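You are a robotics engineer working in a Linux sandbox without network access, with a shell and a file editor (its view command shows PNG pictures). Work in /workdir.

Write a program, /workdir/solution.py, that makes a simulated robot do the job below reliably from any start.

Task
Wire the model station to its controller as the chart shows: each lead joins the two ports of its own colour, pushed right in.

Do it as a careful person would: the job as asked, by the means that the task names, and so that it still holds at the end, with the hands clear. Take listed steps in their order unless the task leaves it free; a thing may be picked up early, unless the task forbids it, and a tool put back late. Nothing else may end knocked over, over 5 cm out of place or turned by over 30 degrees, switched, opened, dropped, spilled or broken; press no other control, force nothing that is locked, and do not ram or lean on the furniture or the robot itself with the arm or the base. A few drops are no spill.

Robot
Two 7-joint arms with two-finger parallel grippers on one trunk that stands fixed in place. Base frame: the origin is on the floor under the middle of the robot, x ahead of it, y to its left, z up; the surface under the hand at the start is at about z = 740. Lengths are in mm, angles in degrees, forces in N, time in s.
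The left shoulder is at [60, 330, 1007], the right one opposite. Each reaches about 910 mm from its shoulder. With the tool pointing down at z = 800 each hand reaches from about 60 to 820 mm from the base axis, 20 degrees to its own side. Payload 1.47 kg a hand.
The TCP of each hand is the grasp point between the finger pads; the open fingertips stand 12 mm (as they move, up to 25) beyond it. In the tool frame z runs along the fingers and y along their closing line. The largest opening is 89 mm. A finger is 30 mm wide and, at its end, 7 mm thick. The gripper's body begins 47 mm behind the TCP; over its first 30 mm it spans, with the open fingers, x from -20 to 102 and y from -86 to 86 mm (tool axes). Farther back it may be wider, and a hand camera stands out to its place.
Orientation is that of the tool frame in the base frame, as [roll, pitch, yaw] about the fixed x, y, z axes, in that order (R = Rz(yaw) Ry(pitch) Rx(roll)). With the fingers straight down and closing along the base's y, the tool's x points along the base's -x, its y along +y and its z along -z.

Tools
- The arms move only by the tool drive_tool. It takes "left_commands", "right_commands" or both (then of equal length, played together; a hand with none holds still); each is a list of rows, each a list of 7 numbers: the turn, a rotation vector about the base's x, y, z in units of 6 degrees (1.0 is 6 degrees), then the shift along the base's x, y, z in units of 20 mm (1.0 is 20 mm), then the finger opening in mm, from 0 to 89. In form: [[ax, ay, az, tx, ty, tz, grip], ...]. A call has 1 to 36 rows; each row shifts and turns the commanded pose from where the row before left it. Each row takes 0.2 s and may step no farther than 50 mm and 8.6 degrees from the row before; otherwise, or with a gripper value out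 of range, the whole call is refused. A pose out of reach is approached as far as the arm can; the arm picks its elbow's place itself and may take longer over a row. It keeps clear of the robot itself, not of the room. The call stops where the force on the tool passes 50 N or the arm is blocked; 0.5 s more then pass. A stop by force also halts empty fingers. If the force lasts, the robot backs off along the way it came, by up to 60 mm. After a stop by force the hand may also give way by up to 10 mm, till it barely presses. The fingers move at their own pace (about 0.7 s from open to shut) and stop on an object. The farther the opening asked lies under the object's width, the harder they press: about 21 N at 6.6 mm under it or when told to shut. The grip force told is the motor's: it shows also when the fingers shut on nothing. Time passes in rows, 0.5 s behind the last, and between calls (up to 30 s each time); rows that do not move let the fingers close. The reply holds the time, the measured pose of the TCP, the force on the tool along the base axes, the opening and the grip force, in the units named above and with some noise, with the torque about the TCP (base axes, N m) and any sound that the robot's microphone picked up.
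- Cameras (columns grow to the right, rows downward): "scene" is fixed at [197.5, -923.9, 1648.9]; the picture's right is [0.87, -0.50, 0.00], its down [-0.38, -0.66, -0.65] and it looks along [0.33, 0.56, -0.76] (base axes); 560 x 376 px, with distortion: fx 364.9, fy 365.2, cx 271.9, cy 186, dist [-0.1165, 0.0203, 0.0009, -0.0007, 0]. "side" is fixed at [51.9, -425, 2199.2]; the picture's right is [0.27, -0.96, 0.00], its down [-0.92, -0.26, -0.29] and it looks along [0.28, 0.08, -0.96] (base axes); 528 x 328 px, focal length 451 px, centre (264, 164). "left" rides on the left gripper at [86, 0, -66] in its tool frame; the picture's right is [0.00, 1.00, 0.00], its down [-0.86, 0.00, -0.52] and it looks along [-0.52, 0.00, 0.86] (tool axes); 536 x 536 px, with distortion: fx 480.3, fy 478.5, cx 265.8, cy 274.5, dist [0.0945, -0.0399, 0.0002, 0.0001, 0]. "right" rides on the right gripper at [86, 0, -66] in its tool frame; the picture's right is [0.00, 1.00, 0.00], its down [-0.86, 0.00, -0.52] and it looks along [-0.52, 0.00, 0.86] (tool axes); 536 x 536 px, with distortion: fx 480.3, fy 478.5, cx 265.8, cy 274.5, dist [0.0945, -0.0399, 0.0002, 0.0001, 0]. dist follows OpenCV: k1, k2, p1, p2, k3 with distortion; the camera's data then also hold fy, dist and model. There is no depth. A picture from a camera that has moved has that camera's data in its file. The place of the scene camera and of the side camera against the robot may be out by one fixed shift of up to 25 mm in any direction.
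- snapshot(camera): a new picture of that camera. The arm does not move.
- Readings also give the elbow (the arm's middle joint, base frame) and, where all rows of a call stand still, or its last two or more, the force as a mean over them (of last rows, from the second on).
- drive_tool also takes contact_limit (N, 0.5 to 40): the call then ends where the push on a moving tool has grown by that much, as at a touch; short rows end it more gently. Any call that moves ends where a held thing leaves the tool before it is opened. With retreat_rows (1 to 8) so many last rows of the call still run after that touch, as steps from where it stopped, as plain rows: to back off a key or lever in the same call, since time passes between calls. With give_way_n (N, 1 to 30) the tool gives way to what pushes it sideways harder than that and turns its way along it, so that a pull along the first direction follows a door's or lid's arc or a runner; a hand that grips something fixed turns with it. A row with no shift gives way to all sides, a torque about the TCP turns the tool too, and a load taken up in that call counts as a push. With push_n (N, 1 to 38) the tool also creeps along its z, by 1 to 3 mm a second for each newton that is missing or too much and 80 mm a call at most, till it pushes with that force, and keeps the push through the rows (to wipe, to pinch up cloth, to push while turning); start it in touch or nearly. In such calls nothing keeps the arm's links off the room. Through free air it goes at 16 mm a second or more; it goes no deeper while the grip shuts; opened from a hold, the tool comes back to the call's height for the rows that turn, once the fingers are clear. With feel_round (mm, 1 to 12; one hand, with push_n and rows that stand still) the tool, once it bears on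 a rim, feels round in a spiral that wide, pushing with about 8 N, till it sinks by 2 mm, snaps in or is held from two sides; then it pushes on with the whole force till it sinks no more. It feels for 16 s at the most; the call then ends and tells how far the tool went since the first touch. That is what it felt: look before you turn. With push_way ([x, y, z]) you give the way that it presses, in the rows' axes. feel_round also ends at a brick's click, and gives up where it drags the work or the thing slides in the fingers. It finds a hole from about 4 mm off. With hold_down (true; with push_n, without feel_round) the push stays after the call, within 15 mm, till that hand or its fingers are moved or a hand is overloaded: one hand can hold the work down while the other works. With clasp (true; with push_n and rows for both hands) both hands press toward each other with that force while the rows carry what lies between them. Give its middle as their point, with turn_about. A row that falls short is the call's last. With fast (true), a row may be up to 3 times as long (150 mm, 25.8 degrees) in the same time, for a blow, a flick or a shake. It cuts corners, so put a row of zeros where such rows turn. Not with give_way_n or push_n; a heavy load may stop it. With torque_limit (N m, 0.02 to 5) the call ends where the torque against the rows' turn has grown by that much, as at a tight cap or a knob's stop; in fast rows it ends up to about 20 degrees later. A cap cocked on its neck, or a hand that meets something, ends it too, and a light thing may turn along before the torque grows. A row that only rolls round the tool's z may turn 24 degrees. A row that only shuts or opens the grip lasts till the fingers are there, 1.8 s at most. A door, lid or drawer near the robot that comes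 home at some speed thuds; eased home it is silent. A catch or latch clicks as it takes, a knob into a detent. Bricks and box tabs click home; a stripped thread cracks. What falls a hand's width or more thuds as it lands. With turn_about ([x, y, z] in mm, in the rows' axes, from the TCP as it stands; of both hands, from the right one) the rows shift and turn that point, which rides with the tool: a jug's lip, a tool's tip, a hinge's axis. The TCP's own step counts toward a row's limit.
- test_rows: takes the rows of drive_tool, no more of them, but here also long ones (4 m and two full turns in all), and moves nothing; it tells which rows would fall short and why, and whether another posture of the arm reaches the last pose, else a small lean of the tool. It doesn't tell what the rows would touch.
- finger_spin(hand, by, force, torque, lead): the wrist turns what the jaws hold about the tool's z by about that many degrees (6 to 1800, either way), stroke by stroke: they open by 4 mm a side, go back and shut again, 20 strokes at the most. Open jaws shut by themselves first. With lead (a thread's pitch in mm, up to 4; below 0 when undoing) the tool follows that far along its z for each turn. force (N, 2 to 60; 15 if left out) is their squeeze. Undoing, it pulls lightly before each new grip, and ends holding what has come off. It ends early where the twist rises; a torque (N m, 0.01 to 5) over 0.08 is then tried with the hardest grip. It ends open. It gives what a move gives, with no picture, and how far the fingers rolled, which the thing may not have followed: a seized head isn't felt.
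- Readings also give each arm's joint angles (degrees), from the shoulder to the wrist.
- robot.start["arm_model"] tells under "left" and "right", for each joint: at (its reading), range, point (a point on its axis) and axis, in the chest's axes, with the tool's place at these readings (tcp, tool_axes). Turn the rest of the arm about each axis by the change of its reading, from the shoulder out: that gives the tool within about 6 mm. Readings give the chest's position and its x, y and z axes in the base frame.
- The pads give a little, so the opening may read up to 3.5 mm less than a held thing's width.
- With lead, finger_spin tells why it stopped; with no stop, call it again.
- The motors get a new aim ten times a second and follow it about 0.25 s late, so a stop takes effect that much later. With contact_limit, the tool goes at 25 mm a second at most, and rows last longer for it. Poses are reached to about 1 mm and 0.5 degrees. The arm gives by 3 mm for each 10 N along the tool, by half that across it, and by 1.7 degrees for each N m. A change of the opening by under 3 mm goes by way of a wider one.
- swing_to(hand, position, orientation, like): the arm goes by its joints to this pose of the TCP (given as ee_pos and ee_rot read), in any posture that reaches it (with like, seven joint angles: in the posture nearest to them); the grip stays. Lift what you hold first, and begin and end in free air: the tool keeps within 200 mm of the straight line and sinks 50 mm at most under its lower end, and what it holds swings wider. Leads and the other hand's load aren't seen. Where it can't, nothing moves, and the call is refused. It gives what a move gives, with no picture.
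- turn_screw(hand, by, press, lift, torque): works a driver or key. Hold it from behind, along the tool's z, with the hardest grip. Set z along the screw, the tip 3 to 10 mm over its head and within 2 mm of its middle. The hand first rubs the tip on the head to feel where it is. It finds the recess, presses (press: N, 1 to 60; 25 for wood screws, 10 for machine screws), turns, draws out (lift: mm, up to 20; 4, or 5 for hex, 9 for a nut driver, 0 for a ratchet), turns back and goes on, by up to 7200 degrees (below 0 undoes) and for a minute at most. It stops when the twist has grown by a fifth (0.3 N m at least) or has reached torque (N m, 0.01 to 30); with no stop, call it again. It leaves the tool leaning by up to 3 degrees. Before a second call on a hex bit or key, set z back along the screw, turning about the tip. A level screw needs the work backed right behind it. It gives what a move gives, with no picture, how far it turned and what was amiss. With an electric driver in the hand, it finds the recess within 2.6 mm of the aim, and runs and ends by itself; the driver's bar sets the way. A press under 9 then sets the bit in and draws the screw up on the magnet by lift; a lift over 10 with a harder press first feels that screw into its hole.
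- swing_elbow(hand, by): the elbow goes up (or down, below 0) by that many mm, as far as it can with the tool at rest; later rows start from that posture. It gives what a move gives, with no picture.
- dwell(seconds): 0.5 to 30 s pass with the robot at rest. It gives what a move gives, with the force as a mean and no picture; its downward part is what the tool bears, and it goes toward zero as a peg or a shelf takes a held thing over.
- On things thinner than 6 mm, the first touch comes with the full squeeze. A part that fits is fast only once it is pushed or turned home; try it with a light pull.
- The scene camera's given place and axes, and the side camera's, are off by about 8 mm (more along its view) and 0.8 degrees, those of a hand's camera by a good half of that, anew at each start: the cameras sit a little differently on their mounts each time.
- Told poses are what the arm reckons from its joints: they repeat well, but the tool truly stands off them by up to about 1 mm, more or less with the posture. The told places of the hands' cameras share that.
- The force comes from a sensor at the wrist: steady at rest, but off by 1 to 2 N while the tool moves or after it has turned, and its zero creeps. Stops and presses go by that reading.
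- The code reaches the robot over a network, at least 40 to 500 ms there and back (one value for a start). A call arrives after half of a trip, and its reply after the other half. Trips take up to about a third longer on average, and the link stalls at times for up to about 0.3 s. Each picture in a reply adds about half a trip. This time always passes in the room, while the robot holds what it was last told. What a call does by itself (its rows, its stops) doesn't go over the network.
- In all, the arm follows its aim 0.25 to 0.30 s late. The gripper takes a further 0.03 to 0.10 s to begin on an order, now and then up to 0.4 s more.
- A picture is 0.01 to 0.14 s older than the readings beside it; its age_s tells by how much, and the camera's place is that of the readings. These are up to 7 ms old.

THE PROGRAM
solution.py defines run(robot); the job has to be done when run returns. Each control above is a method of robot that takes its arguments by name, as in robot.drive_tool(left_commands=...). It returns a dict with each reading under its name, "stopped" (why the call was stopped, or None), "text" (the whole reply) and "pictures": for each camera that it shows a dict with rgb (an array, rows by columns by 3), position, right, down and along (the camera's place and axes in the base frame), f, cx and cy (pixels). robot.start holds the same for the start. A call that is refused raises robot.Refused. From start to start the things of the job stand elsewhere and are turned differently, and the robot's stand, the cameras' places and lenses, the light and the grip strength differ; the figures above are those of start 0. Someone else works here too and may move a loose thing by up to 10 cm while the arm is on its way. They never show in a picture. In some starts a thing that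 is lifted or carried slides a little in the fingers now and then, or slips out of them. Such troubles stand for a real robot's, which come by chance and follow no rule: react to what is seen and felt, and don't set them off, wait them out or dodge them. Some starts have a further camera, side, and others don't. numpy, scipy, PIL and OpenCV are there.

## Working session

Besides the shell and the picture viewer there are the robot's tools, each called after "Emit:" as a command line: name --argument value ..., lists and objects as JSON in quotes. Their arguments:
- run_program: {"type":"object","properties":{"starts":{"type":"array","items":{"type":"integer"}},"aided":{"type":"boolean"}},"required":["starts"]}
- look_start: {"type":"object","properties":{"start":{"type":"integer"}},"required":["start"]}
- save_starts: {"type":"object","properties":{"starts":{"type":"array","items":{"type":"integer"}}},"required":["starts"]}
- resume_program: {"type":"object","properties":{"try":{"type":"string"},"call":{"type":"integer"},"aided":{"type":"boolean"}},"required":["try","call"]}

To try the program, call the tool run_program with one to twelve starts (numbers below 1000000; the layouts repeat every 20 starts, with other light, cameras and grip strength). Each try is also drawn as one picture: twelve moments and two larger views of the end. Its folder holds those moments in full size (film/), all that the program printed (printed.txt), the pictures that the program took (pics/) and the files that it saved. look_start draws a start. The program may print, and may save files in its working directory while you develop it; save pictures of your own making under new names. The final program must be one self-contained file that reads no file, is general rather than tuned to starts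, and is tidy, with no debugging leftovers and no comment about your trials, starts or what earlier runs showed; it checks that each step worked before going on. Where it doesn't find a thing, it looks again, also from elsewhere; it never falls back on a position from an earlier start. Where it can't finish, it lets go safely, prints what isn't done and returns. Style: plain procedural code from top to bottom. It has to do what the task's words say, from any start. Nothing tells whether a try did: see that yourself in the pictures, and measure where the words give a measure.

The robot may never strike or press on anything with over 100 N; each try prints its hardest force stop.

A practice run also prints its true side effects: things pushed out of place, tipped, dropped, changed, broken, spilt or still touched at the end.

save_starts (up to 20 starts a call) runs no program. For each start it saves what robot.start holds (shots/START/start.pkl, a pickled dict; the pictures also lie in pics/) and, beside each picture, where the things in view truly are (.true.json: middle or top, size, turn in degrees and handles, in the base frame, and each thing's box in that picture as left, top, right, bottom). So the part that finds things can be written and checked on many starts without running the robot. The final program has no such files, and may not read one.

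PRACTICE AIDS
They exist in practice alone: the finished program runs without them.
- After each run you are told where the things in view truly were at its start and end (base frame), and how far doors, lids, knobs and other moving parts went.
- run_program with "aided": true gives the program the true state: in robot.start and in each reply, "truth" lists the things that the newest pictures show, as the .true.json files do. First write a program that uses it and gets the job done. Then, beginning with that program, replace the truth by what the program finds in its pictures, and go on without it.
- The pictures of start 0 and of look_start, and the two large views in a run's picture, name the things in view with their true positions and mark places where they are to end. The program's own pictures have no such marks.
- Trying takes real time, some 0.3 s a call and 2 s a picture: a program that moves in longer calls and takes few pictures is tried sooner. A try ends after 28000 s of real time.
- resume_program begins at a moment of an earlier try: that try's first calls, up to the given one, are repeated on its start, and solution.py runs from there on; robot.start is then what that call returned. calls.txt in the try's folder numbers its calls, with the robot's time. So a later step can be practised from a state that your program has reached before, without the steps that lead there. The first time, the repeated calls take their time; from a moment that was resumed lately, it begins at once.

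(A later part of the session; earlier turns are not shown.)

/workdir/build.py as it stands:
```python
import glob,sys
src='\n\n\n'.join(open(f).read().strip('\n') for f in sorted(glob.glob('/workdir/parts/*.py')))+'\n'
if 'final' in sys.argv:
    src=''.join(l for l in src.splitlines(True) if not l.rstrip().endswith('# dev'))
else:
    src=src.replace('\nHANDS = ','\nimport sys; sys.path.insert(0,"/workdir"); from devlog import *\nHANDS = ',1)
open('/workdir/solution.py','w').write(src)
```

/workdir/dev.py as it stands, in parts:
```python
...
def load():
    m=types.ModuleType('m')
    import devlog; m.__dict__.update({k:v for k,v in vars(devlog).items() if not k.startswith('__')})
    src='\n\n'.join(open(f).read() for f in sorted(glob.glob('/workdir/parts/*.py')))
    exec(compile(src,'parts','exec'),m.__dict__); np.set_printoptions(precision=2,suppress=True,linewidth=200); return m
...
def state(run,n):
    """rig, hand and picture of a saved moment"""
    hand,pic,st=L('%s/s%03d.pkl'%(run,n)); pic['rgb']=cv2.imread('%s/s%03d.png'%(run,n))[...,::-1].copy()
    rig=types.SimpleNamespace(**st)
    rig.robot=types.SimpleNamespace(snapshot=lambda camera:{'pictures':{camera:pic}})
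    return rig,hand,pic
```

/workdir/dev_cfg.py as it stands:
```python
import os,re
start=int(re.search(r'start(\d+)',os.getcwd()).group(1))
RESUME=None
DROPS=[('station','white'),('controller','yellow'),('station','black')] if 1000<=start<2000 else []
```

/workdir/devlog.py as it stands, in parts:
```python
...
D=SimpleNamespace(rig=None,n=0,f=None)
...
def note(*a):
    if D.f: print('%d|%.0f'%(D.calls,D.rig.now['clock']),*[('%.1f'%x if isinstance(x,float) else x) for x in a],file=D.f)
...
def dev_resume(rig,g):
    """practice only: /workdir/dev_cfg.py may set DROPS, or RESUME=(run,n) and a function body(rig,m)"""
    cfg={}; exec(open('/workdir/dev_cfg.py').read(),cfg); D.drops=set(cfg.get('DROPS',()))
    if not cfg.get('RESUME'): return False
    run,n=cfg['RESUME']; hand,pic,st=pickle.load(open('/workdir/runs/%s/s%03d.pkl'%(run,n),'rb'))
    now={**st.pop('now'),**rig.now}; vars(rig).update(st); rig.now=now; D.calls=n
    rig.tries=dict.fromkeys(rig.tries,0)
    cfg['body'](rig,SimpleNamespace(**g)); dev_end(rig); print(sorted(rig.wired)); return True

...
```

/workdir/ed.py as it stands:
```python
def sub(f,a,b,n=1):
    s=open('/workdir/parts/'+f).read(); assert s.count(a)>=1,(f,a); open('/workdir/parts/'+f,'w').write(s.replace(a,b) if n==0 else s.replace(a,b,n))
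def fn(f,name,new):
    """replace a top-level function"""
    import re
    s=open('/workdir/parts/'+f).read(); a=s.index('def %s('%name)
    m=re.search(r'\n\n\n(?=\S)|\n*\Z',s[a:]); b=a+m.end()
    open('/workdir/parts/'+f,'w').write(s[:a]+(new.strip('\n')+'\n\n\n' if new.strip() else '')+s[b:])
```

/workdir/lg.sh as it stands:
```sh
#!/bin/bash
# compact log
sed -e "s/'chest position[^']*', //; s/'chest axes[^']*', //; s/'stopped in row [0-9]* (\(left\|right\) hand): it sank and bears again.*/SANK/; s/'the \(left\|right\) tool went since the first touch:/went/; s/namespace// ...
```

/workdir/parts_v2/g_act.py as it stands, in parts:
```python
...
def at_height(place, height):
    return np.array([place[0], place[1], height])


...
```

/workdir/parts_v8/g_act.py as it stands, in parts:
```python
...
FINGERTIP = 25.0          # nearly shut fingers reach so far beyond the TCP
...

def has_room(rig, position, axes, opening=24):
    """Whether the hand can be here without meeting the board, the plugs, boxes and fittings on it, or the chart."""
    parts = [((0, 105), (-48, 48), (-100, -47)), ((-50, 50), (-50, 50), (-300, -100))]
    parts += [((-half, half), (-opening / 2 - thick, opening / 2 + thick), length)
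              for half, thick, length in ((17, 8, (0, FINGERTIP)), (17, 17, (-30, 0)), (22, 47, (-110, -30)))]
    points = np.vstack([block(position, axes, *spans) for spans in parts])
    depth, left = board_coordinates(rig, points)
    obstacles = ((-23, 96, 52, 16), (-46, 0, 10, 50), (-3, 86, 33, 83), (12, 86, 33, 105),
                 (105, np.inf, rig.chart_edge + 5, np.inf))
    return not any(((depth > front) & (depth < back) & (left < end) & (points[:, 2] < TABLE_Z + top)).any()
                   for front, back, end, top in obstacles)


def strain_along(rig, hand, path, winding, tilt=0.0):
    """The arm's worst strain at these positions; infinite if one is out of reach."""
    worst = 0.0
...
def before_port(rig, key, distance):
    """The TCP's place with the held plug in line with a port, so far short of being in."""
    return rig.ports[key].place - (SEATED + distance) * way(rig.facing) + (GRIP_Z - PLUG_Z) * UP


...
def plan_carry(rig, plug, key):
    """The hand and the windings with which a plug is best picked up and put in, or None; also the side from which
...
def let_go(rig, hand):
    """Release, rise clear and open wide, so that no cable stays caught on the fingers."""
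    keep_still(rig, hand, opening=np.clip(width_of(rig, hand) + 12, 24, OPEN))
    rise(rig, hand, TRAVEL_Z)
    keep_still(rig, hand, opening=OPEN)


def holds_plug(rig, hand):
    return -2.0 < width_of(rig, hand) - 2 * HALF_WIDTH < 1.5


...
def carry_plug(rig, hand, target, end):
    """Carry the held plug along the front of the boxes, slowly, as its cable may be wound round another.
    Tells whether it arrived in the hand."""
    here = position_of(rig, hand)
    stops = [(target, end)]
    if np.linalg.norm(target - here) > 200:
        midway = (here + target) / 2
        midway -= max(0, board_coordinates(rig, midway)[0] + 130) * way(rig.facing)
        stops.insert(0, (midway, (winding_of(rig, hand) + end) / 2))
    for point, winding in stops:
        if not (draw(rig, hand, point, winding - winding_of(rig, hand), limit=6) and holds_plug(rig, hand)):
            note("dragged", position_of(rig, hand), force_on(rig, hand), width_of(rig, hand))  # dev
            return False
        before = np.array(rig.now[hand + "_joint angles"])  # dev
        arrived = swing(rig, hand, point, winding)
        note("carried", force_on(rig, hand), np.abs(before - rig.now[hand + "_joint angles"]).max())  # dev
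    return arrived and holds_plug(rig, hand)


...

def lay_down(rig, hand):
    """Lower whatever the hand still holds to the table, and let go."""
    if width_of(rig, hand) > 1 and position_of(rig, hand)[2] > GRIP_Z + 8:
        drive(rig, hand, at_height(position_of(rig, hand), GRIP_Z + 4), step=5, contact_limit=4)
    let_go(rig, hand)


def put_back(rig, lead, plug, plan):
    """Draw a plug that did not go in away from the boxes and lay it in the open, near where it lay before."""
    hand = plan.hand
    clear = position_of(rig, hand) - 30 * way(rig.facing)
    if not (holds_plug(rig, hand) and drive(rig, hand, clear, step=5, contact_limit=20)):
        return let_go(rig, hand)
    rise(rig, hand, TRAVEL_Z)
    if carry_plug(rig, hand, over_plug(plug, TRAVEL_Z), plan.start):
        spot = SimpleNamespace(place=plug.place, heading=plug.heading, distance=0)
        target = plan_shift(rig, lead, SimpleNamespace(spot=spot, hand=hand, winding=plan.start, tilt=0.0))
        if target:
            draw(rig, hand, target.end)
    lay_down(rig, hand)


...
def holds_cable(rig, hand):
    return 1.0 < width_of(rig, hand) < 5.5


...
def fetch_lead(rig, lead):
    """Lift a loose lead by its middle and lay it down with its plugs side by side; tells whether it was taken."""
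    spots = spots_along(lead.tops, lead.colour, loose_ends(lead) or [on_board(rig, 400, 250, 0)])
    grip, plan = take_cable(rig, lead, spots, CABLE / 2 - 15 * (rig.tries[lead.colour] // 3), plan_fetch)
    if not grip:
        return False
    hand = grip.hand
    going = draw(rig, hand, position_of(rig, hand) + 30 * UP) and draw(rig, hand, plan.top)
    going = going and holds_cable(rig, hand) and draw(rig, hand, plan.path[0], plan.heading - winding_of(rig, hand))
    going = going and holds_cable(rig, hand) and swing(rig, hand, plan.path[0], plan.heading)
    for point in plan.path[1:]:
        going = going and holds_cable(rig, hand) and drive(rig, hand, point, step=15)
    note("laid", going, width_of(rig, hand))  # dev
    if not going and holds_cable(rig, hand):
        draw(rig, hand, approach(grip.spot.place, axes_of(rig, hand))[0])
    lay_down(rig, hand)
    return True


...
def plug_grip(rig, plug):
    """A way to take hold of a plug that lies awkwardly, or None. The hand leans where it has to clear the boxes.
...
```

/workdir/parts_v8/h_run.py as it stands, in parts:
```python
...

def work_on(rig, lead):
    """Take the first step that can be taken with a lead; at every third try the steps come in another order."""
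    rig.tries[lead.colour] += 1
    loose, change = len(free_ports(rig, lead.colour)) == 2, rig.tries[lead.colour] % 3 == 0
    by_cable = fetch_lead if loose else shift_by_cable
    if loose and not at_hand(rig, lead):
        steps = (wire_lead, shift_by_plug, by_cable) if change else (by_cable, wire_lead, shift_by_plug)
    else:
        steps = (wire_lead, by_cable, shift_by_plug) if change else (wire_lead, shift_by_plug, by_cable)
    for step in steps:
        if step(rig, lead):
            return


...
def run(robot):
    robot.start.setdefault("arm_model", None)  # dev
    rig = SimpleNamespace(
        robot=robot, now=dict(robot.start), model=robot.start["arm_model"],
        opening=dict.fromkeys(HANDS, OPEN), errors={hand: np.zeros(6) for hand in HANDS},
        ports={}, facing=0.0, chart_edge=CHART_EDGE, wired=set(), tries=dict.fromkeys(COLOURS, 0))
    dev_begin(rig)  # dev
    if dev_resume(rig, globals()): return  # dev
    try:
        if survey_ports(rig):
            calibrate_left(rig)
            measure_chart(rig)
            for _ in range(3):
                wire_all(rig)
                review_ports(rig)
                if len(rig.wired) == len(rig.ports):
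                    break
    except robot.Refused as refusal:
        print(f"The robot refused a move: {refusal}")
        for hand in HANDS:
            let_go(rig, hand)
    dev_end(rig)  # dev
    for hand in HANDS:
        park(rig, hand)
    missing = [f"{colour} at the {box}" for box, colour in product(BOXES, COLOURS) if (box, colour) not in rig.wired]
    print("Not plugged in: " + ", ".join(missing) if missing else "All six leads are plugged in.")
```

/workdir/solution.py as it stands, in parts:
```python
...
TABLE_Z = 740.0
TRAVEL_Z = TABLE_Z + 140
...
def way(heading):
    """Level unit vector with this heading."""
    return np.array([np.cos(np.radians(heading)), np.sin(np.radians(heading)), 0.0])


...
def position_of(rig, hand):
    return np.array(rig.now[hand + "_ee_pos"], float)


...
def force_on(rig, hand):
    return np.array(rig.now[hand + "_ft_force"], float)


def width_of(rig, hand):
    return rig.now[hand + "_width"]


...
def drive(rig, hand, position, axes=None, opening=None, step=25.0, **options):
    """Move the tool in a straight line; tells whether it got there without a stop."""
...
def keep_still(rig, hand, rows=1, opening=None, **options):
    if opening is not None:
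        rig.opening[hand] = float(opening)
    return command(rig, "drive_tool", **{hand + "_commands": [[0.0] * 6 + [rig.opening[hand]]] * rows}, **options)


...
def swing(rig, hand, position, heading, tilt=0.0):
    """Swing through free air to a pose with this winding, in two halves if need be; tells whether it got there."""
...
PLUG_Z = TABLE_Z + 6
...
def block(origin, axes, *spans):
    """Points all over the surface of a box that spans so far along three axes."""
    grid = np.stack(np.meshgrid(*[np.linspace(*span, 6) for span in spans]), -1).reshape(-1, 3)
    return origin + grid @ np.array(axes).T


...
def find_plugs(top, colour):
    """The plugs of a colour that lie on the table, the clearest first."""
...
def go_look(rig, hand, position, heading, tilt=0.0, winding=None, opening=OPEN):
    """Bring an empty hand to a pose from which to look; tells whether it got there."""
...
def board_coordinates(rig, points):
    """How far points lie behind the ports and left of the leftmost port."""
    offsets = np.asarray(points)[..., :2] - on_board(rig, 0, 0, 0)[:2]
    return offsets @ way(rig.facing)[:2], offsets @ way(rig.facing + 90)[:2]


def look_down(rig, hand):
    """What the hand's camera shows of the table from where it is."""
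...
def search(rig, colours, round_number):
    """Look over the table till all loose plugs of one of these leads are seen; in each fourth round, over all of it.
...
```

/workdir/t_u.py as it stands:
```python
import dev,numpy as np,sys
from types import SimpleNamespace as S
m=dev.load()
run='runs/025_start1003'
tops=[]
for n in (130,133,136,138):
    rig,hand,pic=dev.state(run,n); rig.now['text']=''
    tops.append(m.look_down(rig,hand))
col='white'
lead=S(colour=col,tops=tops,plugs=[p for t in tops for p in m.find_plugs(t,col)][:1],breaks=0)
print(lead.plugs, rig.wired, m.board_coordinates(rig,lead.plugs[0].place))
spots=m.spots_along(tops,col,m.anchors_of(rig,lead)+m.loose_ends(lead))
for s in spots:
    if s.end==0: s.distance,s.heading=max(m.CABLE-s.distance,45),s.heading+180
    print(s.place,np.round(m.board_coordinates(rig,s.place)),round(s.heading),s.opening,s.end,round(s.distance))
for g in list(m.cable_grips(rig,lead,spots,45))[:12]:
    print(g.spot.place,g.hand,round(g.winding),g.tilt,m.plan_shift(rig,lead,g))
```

```bash
cd /workdir; for d in runs/01[1-9]_* runs/02[2-5]_*; do [ -f $d/log.txt ] || continue; m=$(grep "=== round" $d/log.txt | awk '$5>=3{printf "%s%s ", substr($4,1,3), $5}'); [ -n "$m" ] && echo "$d $m" | cut -c1-170; done; sed -n 1,40p ed.py
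```

```text
runs/011_start1011 whi3 bla3 bla4 yel3 yel4 yel5 yel6 yel7 yel8 yel9 yel10 yel11 yel12 yel13 yel14 
runs/011_start1012 whi3 whi4 bla3 bla4 yel3 yel4 whi5 whi6 bla5 whi7 bla6 whi8 whi9 yel5 yel6 yel7 yel8 whi10 whi11 whi12 
runs/011_start1014 bla3 bla4 yel3 yel4 bla5 yel5 yel6 yel7 yel8 yel9 yel10 yel11 yel12 yel13 yel14 
runs/011_start1015 bla3 yel3 yel4 yel5 yel6 yel7 yel8 yel9 yel10 yel11 yel12 yel13 yel14 
runs/019_start108 bla3 
runs/019_start168 yel3 yel4 
runs/022_start108 yel3 yel4 yel5 yel6 yel7 
runs/025_start1003 whi3 whi4 whi5 whi6 whi7 whi8 whi9 whi10 whi11 whi12 whi13 whi14 
runs/025_start1009 yel3 yel4 yel5 yel6 yel7 yel8 yel9 yel10 yel11 yel12 yel13 yel14 
runs/025_start1014 bla3 bla4 yel3 yel4 yel5 yel6 yel7 yel8 yel9 yel10 yel11 yel12 yel13 yel14 
def sub(f,a,b,n=1):
    s=open('/workdir/parts/'+f).read(); assert s.count(a)>=1,(f,a); open('/workdir/parts/'+f,'w').write(s.replace(a,b) if n==0 else s.replace(a,b,n))
def fn(f,name,new):
    """replace a top-level function"""
    import re
    s=open('/workdir/parts/'+f).read(); a=s.index('def %s('%name)
    m=re.search(r'\n\n\n(?=\S)|\n*\Z',s[a:]); b=a+m.end()
    open('/workdir/parts/'+f,'w').write(s[:a]+(new.strip('\n')+'\n\n\n' if new.strip() else '')+s[b:])
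```

```bash
cd /workdir && ./lg.sh runs/022_start108 250 | awk '/round yellow 0/{c++} c>=1{print}' | grep -v "search left\|search right\|>> drive\|carried\|ready\|offset\|touch" | sed -n 1,75p | cut -c1-190
```

```text
290|646 === round yellow 0
293|655 close [([459.0, 171.5], -58.0, 0.88, 2, 20, 0), ([474.0, 177.0], -50.0, 0.77, 2, 20, 0)]
293|655 by plug [461.5 173.5 746. ] ('right', 302.0, array([454.2, 179.1, 765. ]), array([454.2, 179.1, 765. ]), 20) (end=array([396.5, -66.7, 815. ]))
302|666 close [([461.5, 173.5], -55.0, 0.87, 2, 20, 0), ([475.5, 177.5], -52.0, 0.76, 2, 20, 0)]
302|666 by plug [475.5 178.5 746. ] ('right', 308.0, array([470. , 184.6, 765. ]), array([470. , 184.6, 765. ]), 20) (end=array([396.5, -66.7, 815. ]))
317|694 === round yellow 1
319|699 close [([460.5, 172.0], -55.0, 0.88, 2, 20, 0), ([474.0, 177.0], -52.0, 0.76, 2, 20, 0)]
319|699 by plug [459.5 183.5 746. ] ('right', 305.0, array([451.5, 176.7, 768.1]), array([451.5, 176.7, 768.1]), 20) (end=array([373.2,  52.7, 815. ]))
328|713 close [([462.0, 174.0], -53.0, 0.88, 2, 20, 0), ([476.0, 178.0], -53.0, 0.77, 2, 20, 0)]
328|713 by plug [473.5 191.  746. ] ('right', 307.0, array([466.8, 182.4, 768.1]), array([466.8, 182.4, 768.1]), 20) (end=array([373.2,  52.7, 815. ]))
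348|752 === round yellow 2
351|761 close [([462.0, 174.0], -52.0, 0.88, 2, 20, 0), ([475.5, 178.5], -52.0, 0.77, 2, 20, 0)]
351|761 by plug [462.  174.5 746. ] ('right', 308.0, array([456.5, 181.1, 765. ]), array([456.5, 181.1, 765. ]), 20) (end=array([393.2,  53.2, 815. ]))
360|773 close [([462.5, 175.0], -51.0, 0.89, 2, 20, 0), ([476.0, 179.5], -52.0, 0.78, 2, 20, 0)]
360|773 by plug [476.  178.5 746. ] ('right', 308.0, array([470.5, 186.6, 765. ]), array([470.5, 186.6, 765. ]), 20) (end=array([393.2,  53.2, 815. ]))
383|824 === round yellow 3
385|828 close [([462.0, 174.5], -51.0, 0.87, 2, 20, 0), ([475.0, 179.0], -53.0, 0.77, 2, 20, 0)]
385|828 by plug [463.5 177.5 746. ] ('right', 309.0, array([452.7, 178.5, 768.1]), array([452.7, 178.5, 768.1]), 20) (end=array([393.2,  53.2, 815. ]))
394|841 close [([462.5, 176.0], -50.0, 0.89, 2, 20, 0), ([476.5, 179.5], -53.0, 0.8, 2, 20, 0)]
394|841 by plug [477.5 181.  746. ] ('right', 307.0, array([467.3, 183.9, 768.1]), array([467.3, 183.9, 768.1]), 20) (end=array([393.2,  53.2, 815. ]))
409|868 === round yellow 4
411|874 close [([463.0, 175.5], -49.0, 0.89, 2, 20, 0), ([477.5, 179.5], -51.0, 0.8, 2, 20, 0)]
411|874 by plug [461.5 186.5 746. ] ('right', 311.0, array([457.1, 182.3, 765. ]), array([457.1, 182.3, 765. ]), 20) (end=array([373.2,  52.7, 815. ]))
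420|886 close [([462.5, 175.5], -50.0, 0.9, 2, 20, 0), ([477.5, 179.0], -52.0, 0.8, 2, 20, 0)]
420|886 by plug [479.  195.5 746. ] ('right', 308.0, array([472. , 186.1, 765. ]), array([472. , 186.1, 765. ]), 20) (end=array([373.2,  52.7, 815. ]))
443|937 === round black 0
443|937 take black (spot=namespace(place=array([423.7, 118.8, 746. ]), heading=100.60470398330921, opening=24, end=0, distance=257.3329525033116), hand='left', winding=100.60470398330921, ti
452|956 pinched 2.5 [ 0.7 -0.5  0.9]
466|998 laid True 2.5
473|1011 === round black 1
473|1011 plan ('controller', 'black') [363.  -37.5 746. ] 112.0 (hand='right', start=112.0, end=1.5832979551223332, side=-1)
475|1014 close [([306.0, -28.0], 89.0, 0.93, 0, 30, 1), ([363.0, -45.5], 114.0, 0.91, 0, 30, 1)]
477|1018 down [-0.2  0.3 -0.3] 30 0
478|1019 shut 12.4 [0.  0.  0.1]
490|1048 feel short 1.1 [22.9  1.  -3.1] -0.7 False  [9.4, 0.7, -1.8]  it sank and bears again, or is held fro [-0.4 -0.1 -0.3]
493|1051 press True 9 went 5.1 [-10.6   0.8   4.7]
494|1052 eased went 5.0 [-2.7  1.   0.8]
495|1054 pull gave 0.1 [ 5.2  0.  -3.1] 12.1
499|1059 plan ('station', 'black') [306.  -18.5 746. ] 89.0 (hand='right', start=89.0, end=1.5832979551223332, side=1)
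501|1063 close [([320.5, -28.5], 113.0, 0.92, 0, 30, 1)]
501|1063 plan ('station', 'black') [320.5 -28.5 746. ] 113.0 (hand='right', start=113.0, end=1.5832979551223332, side=1)
503|1065 close [([320.0, -28.0], 113.0, 0.91, 0, 30, 1)]
505|1069 down [-0.8 -0.7  0.5] 30 0
506|1070 shut 12.4 [ 0.1 -0.3  0.1]
521|1114 feel short -1.4 [25.4  0.2 -0.3] 0.0 True  [6.0, -0.2, 1.0]  it sank and bears again, or is held fro [-1.  -0.6  0.5]
522|1115 pull gave 0.2 [ 7.7 -1.6 -4.2] 12.4
534|1135 === round yellow 5
536|1139 close [([452.0, 139.5], -64.0, 0.9, 2, 20, 1), ([452.5, 170.5], -48.0, 0.84, 2, 20, 1)]
536|1139 by plug [442.5 187.  746. ] ('right', 312.0, array([443. , 174. , 768.1]), array([479.1, 133.9, 768.1]), 20) (end=array([393.2,  53.2, 815. ]))
543|1155 pinched 12.1 [-0.6 -1.1  1.9]
546|1164 shifted True 12.1 [393.2  53.2 815. ]
558|1188 === round yellow 6
558|1188 take yellow (spot=namespace(place=array([340.5, 200.2, 746. ]), heading=-83.40150651593456, opening=24, end=1, distance=114.33054808285415), hand='left', winding=276.59849348406544,
567|1207 pinched 3.7 [ 0.3 -0.2  0.9]
583|1257 laid True 2.5
604|1302 === round yellow 7
604|1302 plan ('controller', 'yellow') [349.  99. 746.] 98.0 (hand='right', start=98.0, end=1.5832979551223332, side=-1)
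606|1310 close [([349.5, 92.5], 97.0, 0.93, 0, 30, 1)]
608|1314 down [ 0.2  0.2 -0.3] 30 0
609|1315 shut 12.4 [-0.1 -0.1  0.4]
623|1353 feel short 1.1 [22.8  1.  -2.7] -0.2 False  [8.3, 0.5, 0.0]  it sank and bears again, or is held fro [-0.6  0.4  0.2]
626|1356 press True 9 went 4.7 [-9.7  1.3  5. ]
627|1357 eased went 4.6 [-0.4 -0.1 -0.4]
628|1359 pull gave 0.1 [ 6.3  0.3 -3.5] 12.4
632|1364 plan ('station', 'yellow') [ 291.5 -169.   746. ] 100.0 (hand='right', start=100.0, end=1.5832979551223332, side=1)
634|1368 close [([292.5, -170.5], 116.0, 0.92, 0, 30, 1)]
634|1368 plan ('station', 'yellow') [ 292.5 -170.5  746. ] 116.0 (hand='right', start=116.0, end=1.5832979551223332, side=1)
636|1370 close [([292.0, -169.5], 116.0, 0.92, 0, 30, 1)]
638|1374 down [1.1 0.6 0.3] 30 0
639|1375 shut 12.4 [-0.2  0.1  0.3]
654|1419 feel short -1.2 [25.2 -0.2 -0.3] 1.0 True  [4.9, -0.4, 0.4]  it sank and bears again, or is held fro [-1.4 -0.3 -0.2]
655|1420 pull gave 0.1 [ 4.2 -1.9 -2.2] 12.4
667|1445 review False 0.0 22
667|1445     ('controller', 'black') True [79. 66.]
667|1445     ('station', 'black') True [76. 67.]
```

```bash
cd /workdir && cp -r parts parts_v9 && python3 build.py final && cp solution.py final_v3.py && cat > e1.py <<'E'
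from ed import *
fn('g_act.py','has_room','''
def has_room(rig, position, axes, opening=24):
    """Whether the hand can be here without meeting the board, the boxes and fittings on it, the plugs or the chart."""
    parts = [((0, 105), (-48, 48), (-100, -47)), ((-50, 50), (-50, 50), (-300, -100))]
    parts += [((-half, half), (-opening / 2 - thick, opening / 2 + thick), length)
              for half, thick, length in ((17, 8, (0, FINGERTIP)), (17, 17, (-30, 0)), (22, 47, (-110, -30)))]
    points = np.vstack([block(position, axes, *spans) for spans in parts])
    depth, left = board_coordinates(rig, points)
    plugs = [board_coordinates(rig, rig.ports[key].place)[1] for key in rig.wired]
    obstacles = [(-23, 96, left < 52, 16), (-3, 86, left < 33, 83), (12, 86, left < 33, 105),
                 (105, np.inf, left < rig.chart_edge + 5, np.inf)]
    obstacles += [(-46, 0, np.abs(left - plug) < 12, 50) for plug in plugs]
    return not any(((depth > front) & (depth < back) & abreast & (points[:, 2] < TABLE_Z + top)).any()
                   for front, back, abreast, top in obstacles)
''')
sub('g_act.py','''def lay_down(rig, hand):''','''def grip_at_port(rig, plan, key):
    """Take hold of a plug that is in a port, wholly or partly; tells whether there was one."""
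    hand, place = plan.hand, before_port(rig, key, 0 if key in rig.wired else 4)
    if not go_look(rig, hand, at_height(place, TRAVEL_Z), plan.end, winding=plan.end, opening=26):
        return False
    if drive(rig, hand, place, step=5, contact_limit=5):
        keep_still(rig, hand, opening=0)
    note("at port", key, position_of(rig, hand) - place, width_of(rig, hand), force_on(rig, hand))  # dev
    if not holds_plug(rig, hand):
        let_go(rig, hand)
    return holds_plug(rig, hand)


def lay_down(rig, hand):''')
sub('g_act.py','''    else:
        put_back(rig, lead, plug, plan)
''','''    else:
        if offset is not None and not holds_plug(rig, hand):
            let_go(rig, hand)
            grip_at_port(rig, plan, key)
        put_back(rig, lead, plug, plan)
''')
sub('g_act.py','''"""Draw a plug that did not go in away from the boxes and lay it in the open, near where it lay before."""''',
'''"""Draw the held plug away from the boxes and lay it in the open, near the place given for it."""''')
sub('g_act.py','''        before = np.array(rig.now[hand + "_joint angles"])  # dev
''','''        before = np.array(rig.now[hand + "_joint angles"])  # dev
        dev_slip(rig, hand, "carry", keep_still)  # dev
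''')
sub('g_act.py','''    going = going and holds_cable(rig, hand) and swing(''','''    dev_slip(rig, hand, "fetch", keep_still)  # dev
    going = going and holds_cable(rig, hand) and swing(''')
sub('h_run.py','''def work_on(rig, lead):''','''def start_over(rig, lead):
    """Unplug a half-wired lead whose loose plug is not to be had, and fetch it anew; tells whether it was unplugged."""
    key = next(key for key in rig.wired if key[1] == lead.colour)
    place = at_height(rig.ports[key].place, PLUG_Z) - 170 * way(rig.facing)
    plug = SimpleNamespace(place=place, heading=rig.facing, opening=24)
    plan = plan_carry(rig, plug, key)
    note("start over", key, plan)  # dev
    if not (plan and grip_at_port(rig, plan, key)):
        return False
    rig.wired.discard(key)
    rig.restarted.add(lead.colour)
    lead.plugs = [plug]
    put_back(rig, lead, plug, plan)
    fetch_lead(rig, search(rig, [lead.colour], 3))
    return True


def work_on(rig, lead):''')
sub('h_run.py','''    for step in steps:
''','''    if not loose and rig.tries[lead.colour] % 5 == 0 and lead.colour not in rig.restarted:
        steps = (wire_lead, start_over, shift_by_plug, by_cable)
    for step in steps:
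''')
sub('h_run.py','''wired=set(), tries''','''wired=set(), restarted=set(), tries''')
E
python3 e1.py && cat >> devlog.py <<'E'

D.slips={}; D.count={}
def dev_slip(rig,hand,kind,keep_still):
    """practice only: open the fingers at the n-th carry stop or fetch"""
    D.count[kind]=D.count.get(kind,0)+1
    if D.count[kind] in D.slips.get(kind,()):
        note('DROP',kind,rig.now[hand+'_ee_pos']); keep_still(rig,hand,opening=24); keep_still(rig,hand,opening=0)
E
sed -i "s/D.drops=set(cfg.get('DROPS',()))/D.drops=set(cfg.get('DROPS',())); D.slips=cfg.get('SLIPS',{})/; s/vars(rig).update(st); rig.now=now/vars(rig).update(st); rig.now=now/" devlog.py && cat >> dev_cfg.py <<'E'
SLIPS={'carry':(3,9,19),'fetch':(2,)} if 2000<=start<3000 else {}
E
python3 build.py final && python3 chk.py; python3 build.py; grep -n "def wire_plug" -A24 parts/g_act.py; cat t_u.py | head -0; OPENBLAS_NUM_THREADS=1 python3 - <<'E'
import dev,numpy as np
from types import SimpleNamespace as S
m=dev.load()
rig,hand,pic=dev.state('runs/025_start1003',138); rig.now['text']=''
top=m.look_down(rig,hand); p=m.find_plugs(top,'white')[0]
g=m.plug_grip(rig,p); print(g)
for key in rig.ports:
    place = m.at_height(rig.ports[key].place, m.PLUG_Z) - 170 * m.way(rig.facing)
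    print(key,m.plan_carry(rig,S(place=place,heading=rig.facing,opening=24),key))
E
```

```text
lines 1484 long []
dev words []
unused top ['run'] dups []
blank runs 0
237:def wire_plug(rig, lead, plug, plan, key, raised):
238-    """Take the held plug to its port; tells whether it sits there."""
239-    hand, offset = plan.hand, None
240-    for side in (plan.side, -plan.side):
241-        if offset is not None or not carry_plug(rig, hand, beside_port(rig, key, side), plan.end):
242-            break
243-        offset = sight_port(rig, hand, key)
244-        note("port offset", offset)  # dev
245-    dev_drop(rig, hand, key, keep_still)  # dev
246-    if offset is not None and push_in(rig, hand, before_port(rig, key, RUN_UP) + offset + raised * UP):
247-        let_go(rig, hand)
248-        rig.wired.add(key)
249-    else:
250-        if offset is not None and not holds_plug(rig, hand):
251-            let_go(rig, hand)
252-            grip_at_port(rig, plan, key)
253-        put_back(rig, lead, plug, plan)
254-    if offset is None or np.linalg.norm(offset) > 6:
255-        review_ports(rig)
256-    return key in rig.wired
257-
258-
259-def wire_lead(rig, lead):
260-    """Plug in those plugs of a lead that lie ready, taking poorer ones in later tries; tells whether one was taken."""
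261-    colour, keys, taken = lead.colour, free_ports(rig, lead.colour), False
namespace(spot=namespace(place=array([ 446.5, -526.5,  746. ]), heading=-169.0, distance=0), hand='right', winding=11.0, tilt=0.0, axes=array([[-0.98, -0.19,  0.04],
       [-0.19,  0.96, -0.2 ],
       [ 0.  , -0.21, -0.98]]), opening=20, stand=array([ 396.87, -507.  ,  880.59]), entry=array([ 401.43, -530.47,  768.11]), bottom=array([ 454.44, -520.17,  768.11]))
('controller', 'red') namespace(hand='left', start=-2.042550292426313, end=-2.042550292426313, side=-1)
('controller', 'black') namespace(hand='left', start=-2.042550292426313, end=-2.042550292426313, side=-1)
('controller', 'yellow') namespace(hand='left', start=-2.042550292426313, end=-2.042550292426313, side=-1)
('controller', 'green') namespace(hand='left', start=-2.042550292426313, end=-2.042550292426313, side=1)
('controller', 'white') namespace(hand='right', start=357.9574497075737, end=357.9574497075737, side=1)
('controller', 'blue') namespace(hand='right', start=357.9574497075737, end=357.9574497075737, side=1)
('station', 'black') namespace(hand='right', start=-2.042550292426313, end=-2.042550292426313, side=-1)
('station', 'red') namespace(hand='right', start=-2.042550292426313, end=-2.042550292426313, side=-1)
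('station', 'green') namespace(hand='right', start=-2.042550292426313, end=-2.042550292426313, side=-1)
('station', 'yellow') namespace(hand='right', start=-2.042550292426313, end=-2.042550292426313, side=1)
('station', 'blue') namespace(hand='right', start=-2.042550292426313, end=-2.042550292426313, side=1)
('station', 'white') namespace(hand='right', start=-2.042550292426313, end=-2.042550292426313, side=1)
```

```bash
cd /workdir && sed -i "s/    if not cfg.get('RESUME'): return False/    if cfg.get('PATCH'): cfg['PATCH'](g)\n    if not cfg.get('RESUME'): return False/" devlog.py && cat >> dev_cfg.py <<'E'
def patch(g):
    old=g['wire_plug']; done=set()
    def wire_plug(rig,lead,plug,plan,key,raised):
        ok=old(rig,lead,plug,plan,key,raised)
        if ok and key[0]=='controller' and key[1] in('yellow','blue') and key not in done:
            done.add(key); g['note']('FORCED',key); g['start_over'](rig,lead); return False
        return ok
    g['wire_plug']=wire_plug
PATCH=patch if 3000<=start<4000 else None
E
python3 build.py
```

```text
(no output)
```

Emit:
run_program --starts '[1003,1009,1014,1012,2002,2005,2016,3006]'

```text
start 1003: the program ran to its end; ended at 1578 s after 725 calls; force stops 0; side effects: none; picture: runs/026_start1003/film.png
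truly, at the start (base frame, mm): yellow lead middle [687.0, 57.0, 742.0]; yellow plug middle [834.0, 91.0, 746.0], turned 90.0 degrees; yellow plug middle [834.0, 51.0, 746.0], turned 90.0 degrees; red lead middle [233.0, -94.0, 742.0]; blue lead middle [356.0, -64.0, 743.0]; blue plug middle [308.0, 79.0, 746.0], turned -174.0 degrees; blue plug middle [348.0, 84.0, 746.0], turned -174.0 degrees; white lead middle [417.0, -101.0, 742.0]; white plug middle [388.0, 47.0, 746.0], turned 178.0 degrees; white plug middle [428.0, 46.0, 746.0], turned 178.0 degrees; black lead middle [583.0, 307.0, 742.0]; black plug middle [733.0, 328.0, 746.0], turned 85.0 degrees; black plug middle [730.0, 288.0, 746.0], turned 85.0 degrees; green lead middle [753.0, 125.0, 744.0]; green plug middle [902.0, 151.0, 746.0], turned 87.0 degrees; green plug middle [900.0, 112.0, 746.0], turned 87.0 degrees
truly, at the end (base frame, mm): yellow lead middle [392.0, -329.0, 760.0]; yellow plug middle [498.0, -525.0, 781.0], turned -99.0 degrees; yellow plug middle [510.0, -159.0, 781.0], turned 99.0 degrees; red lead middle [419.0, -250.0, 768.0]; red plug middle [501.0, -433.0, 781.0], turned 86.0 degrees; red plug middle [514.0, -68.0, 781.0], turned 87.0 degrees; blue lead middle [447.0, -394.0, 762.0]; blue plug middle [495.0, -571.0, 781.0], turned -93.0 degrees; blue plug middle [505.0, -297.0, 781.0], turned 87.0 degrees; white lead middle [462.0, -424.0, 765.0]; white plug middle [494.0, -617.0, 781.0], turned -92.0 degrees; white plug middle [508.0, -252.0, 781.0], turned 86.0 degrees; black lead middle [403.0, -239.0, 759.0]; black plug middle [512.0, -114.0, 781.0], turned -94.0 degrees; black plug middle [503.0, -387.0, 781.0], turned -94.0 degrees; green lead middle [390.0,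 -321.0, 769.0]
All six leads are plugged in.

start 1009: the program ran to its end; ended at 2262 s after 1005 calls; force stops 0; side effects: none; picture: runs/026_start1009/film.png
truly, at the start (base frame, mm): yellow lead middle [702.0, -7.0, 742.0]; yellow plug middle [852.0, -23.0, 746.0], turned 71.0 degrees; yellow plug middle [839.0, -61.0, 746.0], turned 71.0 degrees; red lead middle [249.0, -192.0, 742.0]; red plug middle [217.0, -45.0, 746.0], turned 180.0 degrees; red plug middle [257.0, -45.0, 746.0], turned 180.0 degrees; blue lead middle [344.0, -170.0, 742.0]; blue plug middle [311.0, -22.0, 746.0], turned 179.0 degrees; blue plug middle [351.0, -22.0, 746.0], turned 180.0 degrees; white lead middle [452.0, -159.0, 746.0]; white plug middle [390.0, -21.0, 746.0], turned -168.0 degrees; white plug middle [429.0, -13.0, 746.0], turned -168.0 degrees; black lead middle [681.0, 203.0, 743.0]; black plug middle [818.0, 264.0, 746.0], turned 102.0 degrees; black plug middle [827.0, 225.0, 746.0], turned 102.0 degrees; green lead middle [740.0, 213.0, 743.0]
truly, at the end (base frame, mm): yellow lead middle [415.0, -441.0, 767.0]; yellow plug middle [508.0, -253.0, 781.0], turned -92.0 degrees; yellow plug middle [495.0, -619.0, 781.0], turned 89.0 degrees; red lead middle [398.0, -348.0, 756.0]; red plug middle [498.0, -527.0, 781.0], turned 70.0 degrees; red plug middle [512.0, -161.0, 781.0], turned 87.0 degrees; blue lead middle [390.0, -507.0, 754.0]; blue plug middle [494.0, -665.0, 781.0], turned -91.0 degrees; blue plug middle [504.0, -391.0, 781.0], turned 89.0 degrees; white lead middle [398.0, -508.0, 757.0]; white plug middle [492.0, -711.0, 781.0], turned 88.0 degrees; white plug middle [505.0, -345.0, 781.0], turned 88.0 degrees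; black lead middle [410.0, -331.0, 761.0]; black plug middle [501.0, -481.0, 781.0], turned -91.0 degrees; black plug middle [511.0, -207.0, 781.0], turned -90.0 degrees; green lead middle [403.0, -434.0, 757.0]
All six leads are plugged in.

start 1014: the program ran to its end; ended at 2119 s after 893 calls; force stops 0; side effects: none; picture: runs/026_start1014/film.png
truly, at the start (base frame, mm): yellow lead middle [628.0, 124.0, 743.0]; yellow plug middle [779.0, 123.0, 746.0], turned 79.0 degrees; yellow plug middle [772.0, 84.0, 746.0], turned 80.0 degrees; red lead middle [293.0, -60.0, 743.0]; red plug middle [233.0, 78.0, 746.0], turned -166.0 degrees; red plug middle [272.0, 87.0, 746.0], turned -166.0 degrees; blue lead middle [341.0, -70.0, 744.0]; blue plug middle [311.0, 78.0, 746.0], turned 180.0 degrees; blue plug middle [351.0, 78.0, 746.0], turned 180.0 degrees; white lead middle [402.0, -83.0, 742.0]; white plug middle [381.0, 66.0, 746.0], turned 176.0 degrees; white plug middle [421.0, 64.0, 746.0], turned 176.0 degrees; black lead middle [600.0, 329.0, 742.0]; black plug middle [750.0, 345.0, 746.0], turned 83.0 degrees; black plug middle [746.0, 305.0, 746.0], turned 83.0 degrees; green lead middle [758.0, 121.0, 743.0]
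truly, at the end (base frame, mm): yellow lead middle [405.0, -257.0, 771.0]; yellow plug middle [503.0, -85.0, 781.0], turned 89.0 degrees; yellow plug middle [490.0, -450.0, 781.0], turned 89.0 degrees; red lead middle [415.0, -190.0, 760.0]; red plug middle [493.0, -358.0, 781.0], turned 84.0 degrees; red plug middle [506.0, 7.0, 781.0], turned 86.0 degrees; blue lead middle [418.0, -298.0, 757.0]; blue plug middle [487.0, -496.0, 781.0], turned 87.0 degrees; blue plug middle [498.0, -223.0, 781.0], turned 87.0 degrees; white lead middle [410.0, -329.0, 764.0]; white plug middle [486.0, -542.0, 781.0], turned -93.0 degrees; white plug middle [498.0, -177.0, 781.0], turned 88.0 degrees; black lead middle [403.0, -184.0, 769.0]; black plug middle [495.0, -312.0, 781.0], turned 87.0 degrees; black plug middle [504.0, -39.0, 781.0], turned 87.0 degrees; green lead middle [400.0, -247.0, 770.0]
All six leads are plugged in.

start 1012: the program ran to its end; ended at 1643 s after 717 calls; force stops 0; side effects: none; picture: runs/026_start1012/film.png
truly, at the start (base frame, mm): yellow lead middle [705.0, 29.0, 742.0]; yellow plug middle [845.0, -27.0, 746.0], turned 55.0 degrees; yellow plug middle [822.0, -60.0, 746.0], turned 55.0 degrees; red lead middle [254.0, -148.0, 744.0]; red plug middle [218.0, -1.0, 746.0], turned -179.0 degrees; red plug middle [258.0, 0.0, 746.0], turned -179.0 degrees; blue lead middle [328.0, -179.0, 742.0]; blue plug middle [305.0, -30.0, 746.0], turned 176.0 degrees; blue plug middle [345.0, -32.0, 746.0], turned 176.0 degrees; white lead middle [449.0, -188.0, 748.0]; white plug middle [398.0, -46.0, 746.0], turned -172.0 degrees; white plug middle [437.0, -40.0, 746.0], turned -172.0 degrees; black lead middle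 [672.0, 235.0, 744.0]; black plug middle [820.0, 266.0, 746.0], turned 89.0 degrees; black plug middle [819.0, 226.0, 746.0], turned 89.0 degrees; green lead middle [740.0, 163.0, 742.0]
truly, at the end (base frame, mm): yellow lead middle [439.0, -375.0, 792.0]; yellow plug middle [508.0, -539.0, 781.0], turned -86.0 degrees; yellow plug middle [486.0, -174.0, 781.0], turned 93.0 degrees; red lead middle [408.0, -274.0, 766.0]; red plug middle [503.0, -447.0, 781.0], turned 87.0 degrees; red plug middle [481.0, -82.0, 781.0], turned 92.0 degrees; blue lead middle [394.0, -412.0, 754.0]; blue plug middle [511.0, -585.0, 781.0], turned 91.0 degrees; blue plug middle [494.0, -312.0, 781.0], turned 93.0 degrees; white lead middle [444.0, -448.0, 766.0]; white plug middle [491.0, -266.0, 781.0], turned 91.0 degrees; white plug middle [513.0, -631.0, 781.0], turned -86.0 degrees; black lead middle [385.0, -276.0, 768.0]; black plug middle [484.0, -128.0, 781.0], turned -88.0 degrees; black plug middle [500.0, -401.0, 781.0], turned -87.0 degrees; green lead middle [373.0, -352.0, 770.0]
All six leads are plugged in.

start 2002: the program ran to its end; ended at 1359 s after 586 calls; force stops 0; side effects: none; picture: runs/026_start2002/film.png
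truly, at the start (base frame, mm): yellow lead middle [673.0, 243.0, 743.0]; yellow plug middle [823.0, 217.0, 748.0], turned 95.0 degrees; yellow plug middle [812.0, 205.0, 746.0], turned 86.0 degrees; red lead middle [283.0, 15.0, 744.0]; red plug middle [230.0, 156.0, 746.0], turned -171.0 degrees; red plug middle [269.0, 163.0, 746.0], turned -170.0 degrees; blue lead middle [352.0, 34.0, 743.0]; blue plug middle [305.0, 178.0, 746.0], turned -175.0 degrees; blue plug middle [345.0, 181.0, 746.0], turned -175.0 degrees; white lead middle [427.0, 64.0, 745.0]; white plug middle [393.0, 211.0, 746.0], turned -180.0 degrees; white plug middle [433.0, 211.0, 746.0], turned 180.0 degrees; black lead middle [692.0, 381.0, 742.0]; black plug middle [820.0, 460.0, 746.0], turned 109.0 degrees; black plug middle [833.0, 423.0, 746.0], turned 109.0 degrees; green lead middle [765.0, 192.0, 743.0]
truly, at the end (base frame, mm): yellow lead middle [402.0, -218.0, 765.0]; yellow plug middle [502.0, -400.0, 781.0], turned -72.0 degrees; red lead middle [418.0, -136.0, 762.0]; red plug middle [499.0, -308.0, 781.0], turned 87.0 degrees; red plug middle [480.0, 57.0, 781.0], turned 92.0 degrees; blue lead middle [408.0, -278.0, 757.0]; blue plug middle [505.0, -446.0, 781.0], turned -87.0 degrees; blue plug middle [491.0, -173.0, 781.0], turned 96.0 degrees; white lead middle [418.0, -282.0, 754.0]; white plug middle [506.0, -492.0, 781.0], turned 93.0 degrees; black lead middle [391.0, -133.0, 764.0]; black plug middle [495.0, -262.0, 781.0], turned -74.0 degrees; green lead middle [363.0, -219.0, 760.0]; green plug middle [486.0, -81.0, 781.0], turned 90.0 degrees; green plug middle [500.0, -354.0, 781.0], turned 92.0 degrees
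All six leads are plugged in.

start 2005: the program ran to its end; ended at 1394 s after 598 calls; force stops 0; side effects: none; picture: runs/026_start2005/film.png
truly, at the start (base frame, mm): yellow lead middle [594.0, 218.0, 743.0]; yellow plug middle [734.0, 164.0, 746.0], turned 56.0 degrees; yellow plug middle [712.0, 130.0, 746.0], turned 56.0 degrees; red lead middle [269.0, -92.0, 744.0]; red plug middle [228.0, 53.0, 746.0], turned -176.0 degrees; red plug middle [268.0, 56.0, 746.0], turned -176.0 degrees; blue lead middle [332.0, -72.0, 743.0]; blue plug middle [305.0, 76.0, 746.0], turned 177.0 degrees; blue plug middle [345.0, 75.0, 746.0], turned 178.0 degrees; white lead middle [440.0, -30.0, 742.0]; white plug middle [429.0, 120.0, 746.0], turned 171.0 degrees; white plug middle [468.0, 115.0, 746.0], turned 171.0 degrees; black lead middle [623.0, 323.0, 742.0]; black plug middle [770.0, 357.0, 746.0], turned 94.0 degrees; black plug middle [773.0, 317.0, 746.0], turned 94.0 degrees; green lead middle [746.0, 69.0, 742.0]
truly, at the end (base frame, mm): yellow lead middle [438.0, -266.0, 772.0]; yellow plug middle [505.0, -94.0, 781.0], turned -91.0 degrees; yellow plug middle [511.0, -459.0, 781.0], turned 93.0 degrees; red lead middle [418.0, -207.0, 759.0]; red plug middle [509.0, -368.0, 781.0], turned -88.0 degrees; red plug middle [504.0, -2.0, 781.0], turned 90.0 degrees; blue lead middle [411.0, -344.0, 755.0]; blue plug middle [511.0, -505.0, 781.0], turned 92.0 degrees; blue plug middle [507.0, -232.0, 781.0], turned 92.0 degrees; white lead middle [409.0, -364.0, 752.0]; white plug middle [512.0, -551.0, 781.0], turned 89.0 degrees; white plug middle [507.0, -186.0, 781.0], turned 90.0 degrees; black lead middle [397.0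, -186.0, 763.0]; black plug middle [509.0, -321.0, 781.0], turned -1.0 degrees; black plug middle [505.0, -48.0, 781.0], turned 89.0 degrees; green lead middle [408.0, -261.0, 764.0]
All six leads are plugged in.

start 2016: the program ran to its end; ended at 1367 s after 605 calls; force stops 0; side effects: none; picture: runs/026_start2016/film.png
truly, at the start (base frame, mm): yellow lead middle [600.0, 81.0, 746.0]; yellow plug middle [731.0, 157.0, 746.0], turned 108.0 degrees; yellow plug middle [743.0, 119.0, 746.0], turned 108.0 degrees; red lead middle [254.0, -66.0, 742.0]; red plug middle [225.0, 82.0, 746.0], turned -177.0 degrees; red plug middle [264.0, 85.0, 746.0], turned -177.0 degrees; blue lead middle [312.0, -88.0, 744.0]; blue plug middle [305.0, 63.0, 746.0], turned 171.0 degrees; blue plug middle [344.0, 57.0, 746.0], turned 171.0 degrees; white lead middle [414.0, -82.0, 742.0]; white plug middle [379.0, 64.0, 746.0], turned -179.0 degrees; white plug middle [419.0, 65.0, 746.0], turned -179.0 degrees; black lead middle [615.0, 349.0, 742.0]; black plug middle [761.0, 384.0, 746.0], turned 91.0 degrees; black plug middle [762.0, 344.0, 746.0], turned 91.0 degrees; green lead middle [664.0, 169.0, 745.0]
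truly, at the end (base frame, mm): yellow lead middle [407.0, -282.0, 769.0]; yellow plug middle [498.0, -108.0, 781.0], turned -92.0 degrees; yellow plug middle [491.0, -474.0, 781.0], turned -92.0 degrees; red lead middle [419.0, -199.0, 766.0]; red plug middle [493.0, -382.0, 781.0], turned 87.0 degrees; red plug middle [499.0, -16.0, 781.0], turned 88.0 degrees; blue lead middle [374.0, -389.0, 762.0]; blue plug middle [490.0, -520.0, 781.0], turned 88.0 degrees; blue plug middle [495.0, -246.0, 781.0], turned 87.0 degrees; white lead middle [459.0, -366.0, 756.0]; white plug middle [490.0, -566.0, 781.0], turned -91.0 degrees; white plug middle [496.0, -200.0, 781.0], turned 88.0 degrees; black lead middle [400.0, -204.0, 761.0]; black plug middle [499.0, -62.0, 781.0], turned -93.0 degrees; black plug middle [494.0, -336.0, 781.0], turned 96.0 degrees; green lead middle [383.0, -281.0, 763.0]
All six leads are plugged in.

start 3006: the program ran to its end; ended at 1539 s after 636 calls; force stops 0; side effects: none; picture: runs/026_start3006/film.png
truly, at the start (base frame, mm): yellow lead middle [598.0, 81.0, 742.0]; yellow plug middle [718.0, 172.0, 746.0], turned 114.0 degrees; yellow plug middle [735.0, 136.0, 746.0], turned 115.0 degrees; red lead middle [252.0, -44.0, 743.0]; red plug middle [227.0, 105.0, 746.0], turned 177.0 degrees; red plug middle [267.0, 103.0, 746.0], turned 177.0 degrees; blue lead middle [335.0, -100.0, 744.0]; blue plug middle [304.0, 48.0, 746.0], turned 179.0 degrees; blue plug middle [343.0, 48.0, 746.0], turned 180.0 degrees; white lead middle [404.0, -52.0, 742.0]; white plug middle [399.0, 99.0, 746.0], turned 169.0 degrees; white plug middle [438.0, 92.0, 746.0], turned 169.0 degrees; black lead middle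 [685.0, 357.0, 744.0]; black plug middle [834.0, 383.0, 746.0], turned 87.0 degrees; black plug middle [833.0, 344.0, 746.0], turned 87.0 degrees; green lead middle [752.0, 279.0, 742.0]
truly, at the end (base frame, mm): yellow lead middle [423.0, -325.0, 771.0]; yellow plug middle [489.0, -159.0, 781.0], turned 93.0 degrees; yellow plug middle [507.0, -525.0, 781.0], turned 93.0 degrees; red lead middle [407.0, -264.0, 763.0]; red plug middle [503.0, -433.0, 781.0], turned 85.0 degrees; red plug middle [484.0, -68.0, 781.0], turned 92.0 degrees; blue lead middle [443.0, -422.0, 769.0]; blue plug middle [509.0, -571.0, 781.0], turned -88.0 degrees; blue plug middle [497.0, -297.0, 781.0], turned 94.0 degrees; white lead middle [437.0, -406.0, 759.0]; white plug middle [512.0, -617.0, 781.0], turned 93.0 degrees; white plug middle [493.0, -252.0, 781.0], turned 96.0 degrees; black lead middle [390.0, -256.0, 757.0]; black plug middle [500.0, -387.0, 781.0], turned 119.0 degrees; black plug middle [486.0, -114.0, 781.0], turned 89.0 degrees; green lead middle [383.0, -342.0, 763.0]
All six leads are plugged in.
```

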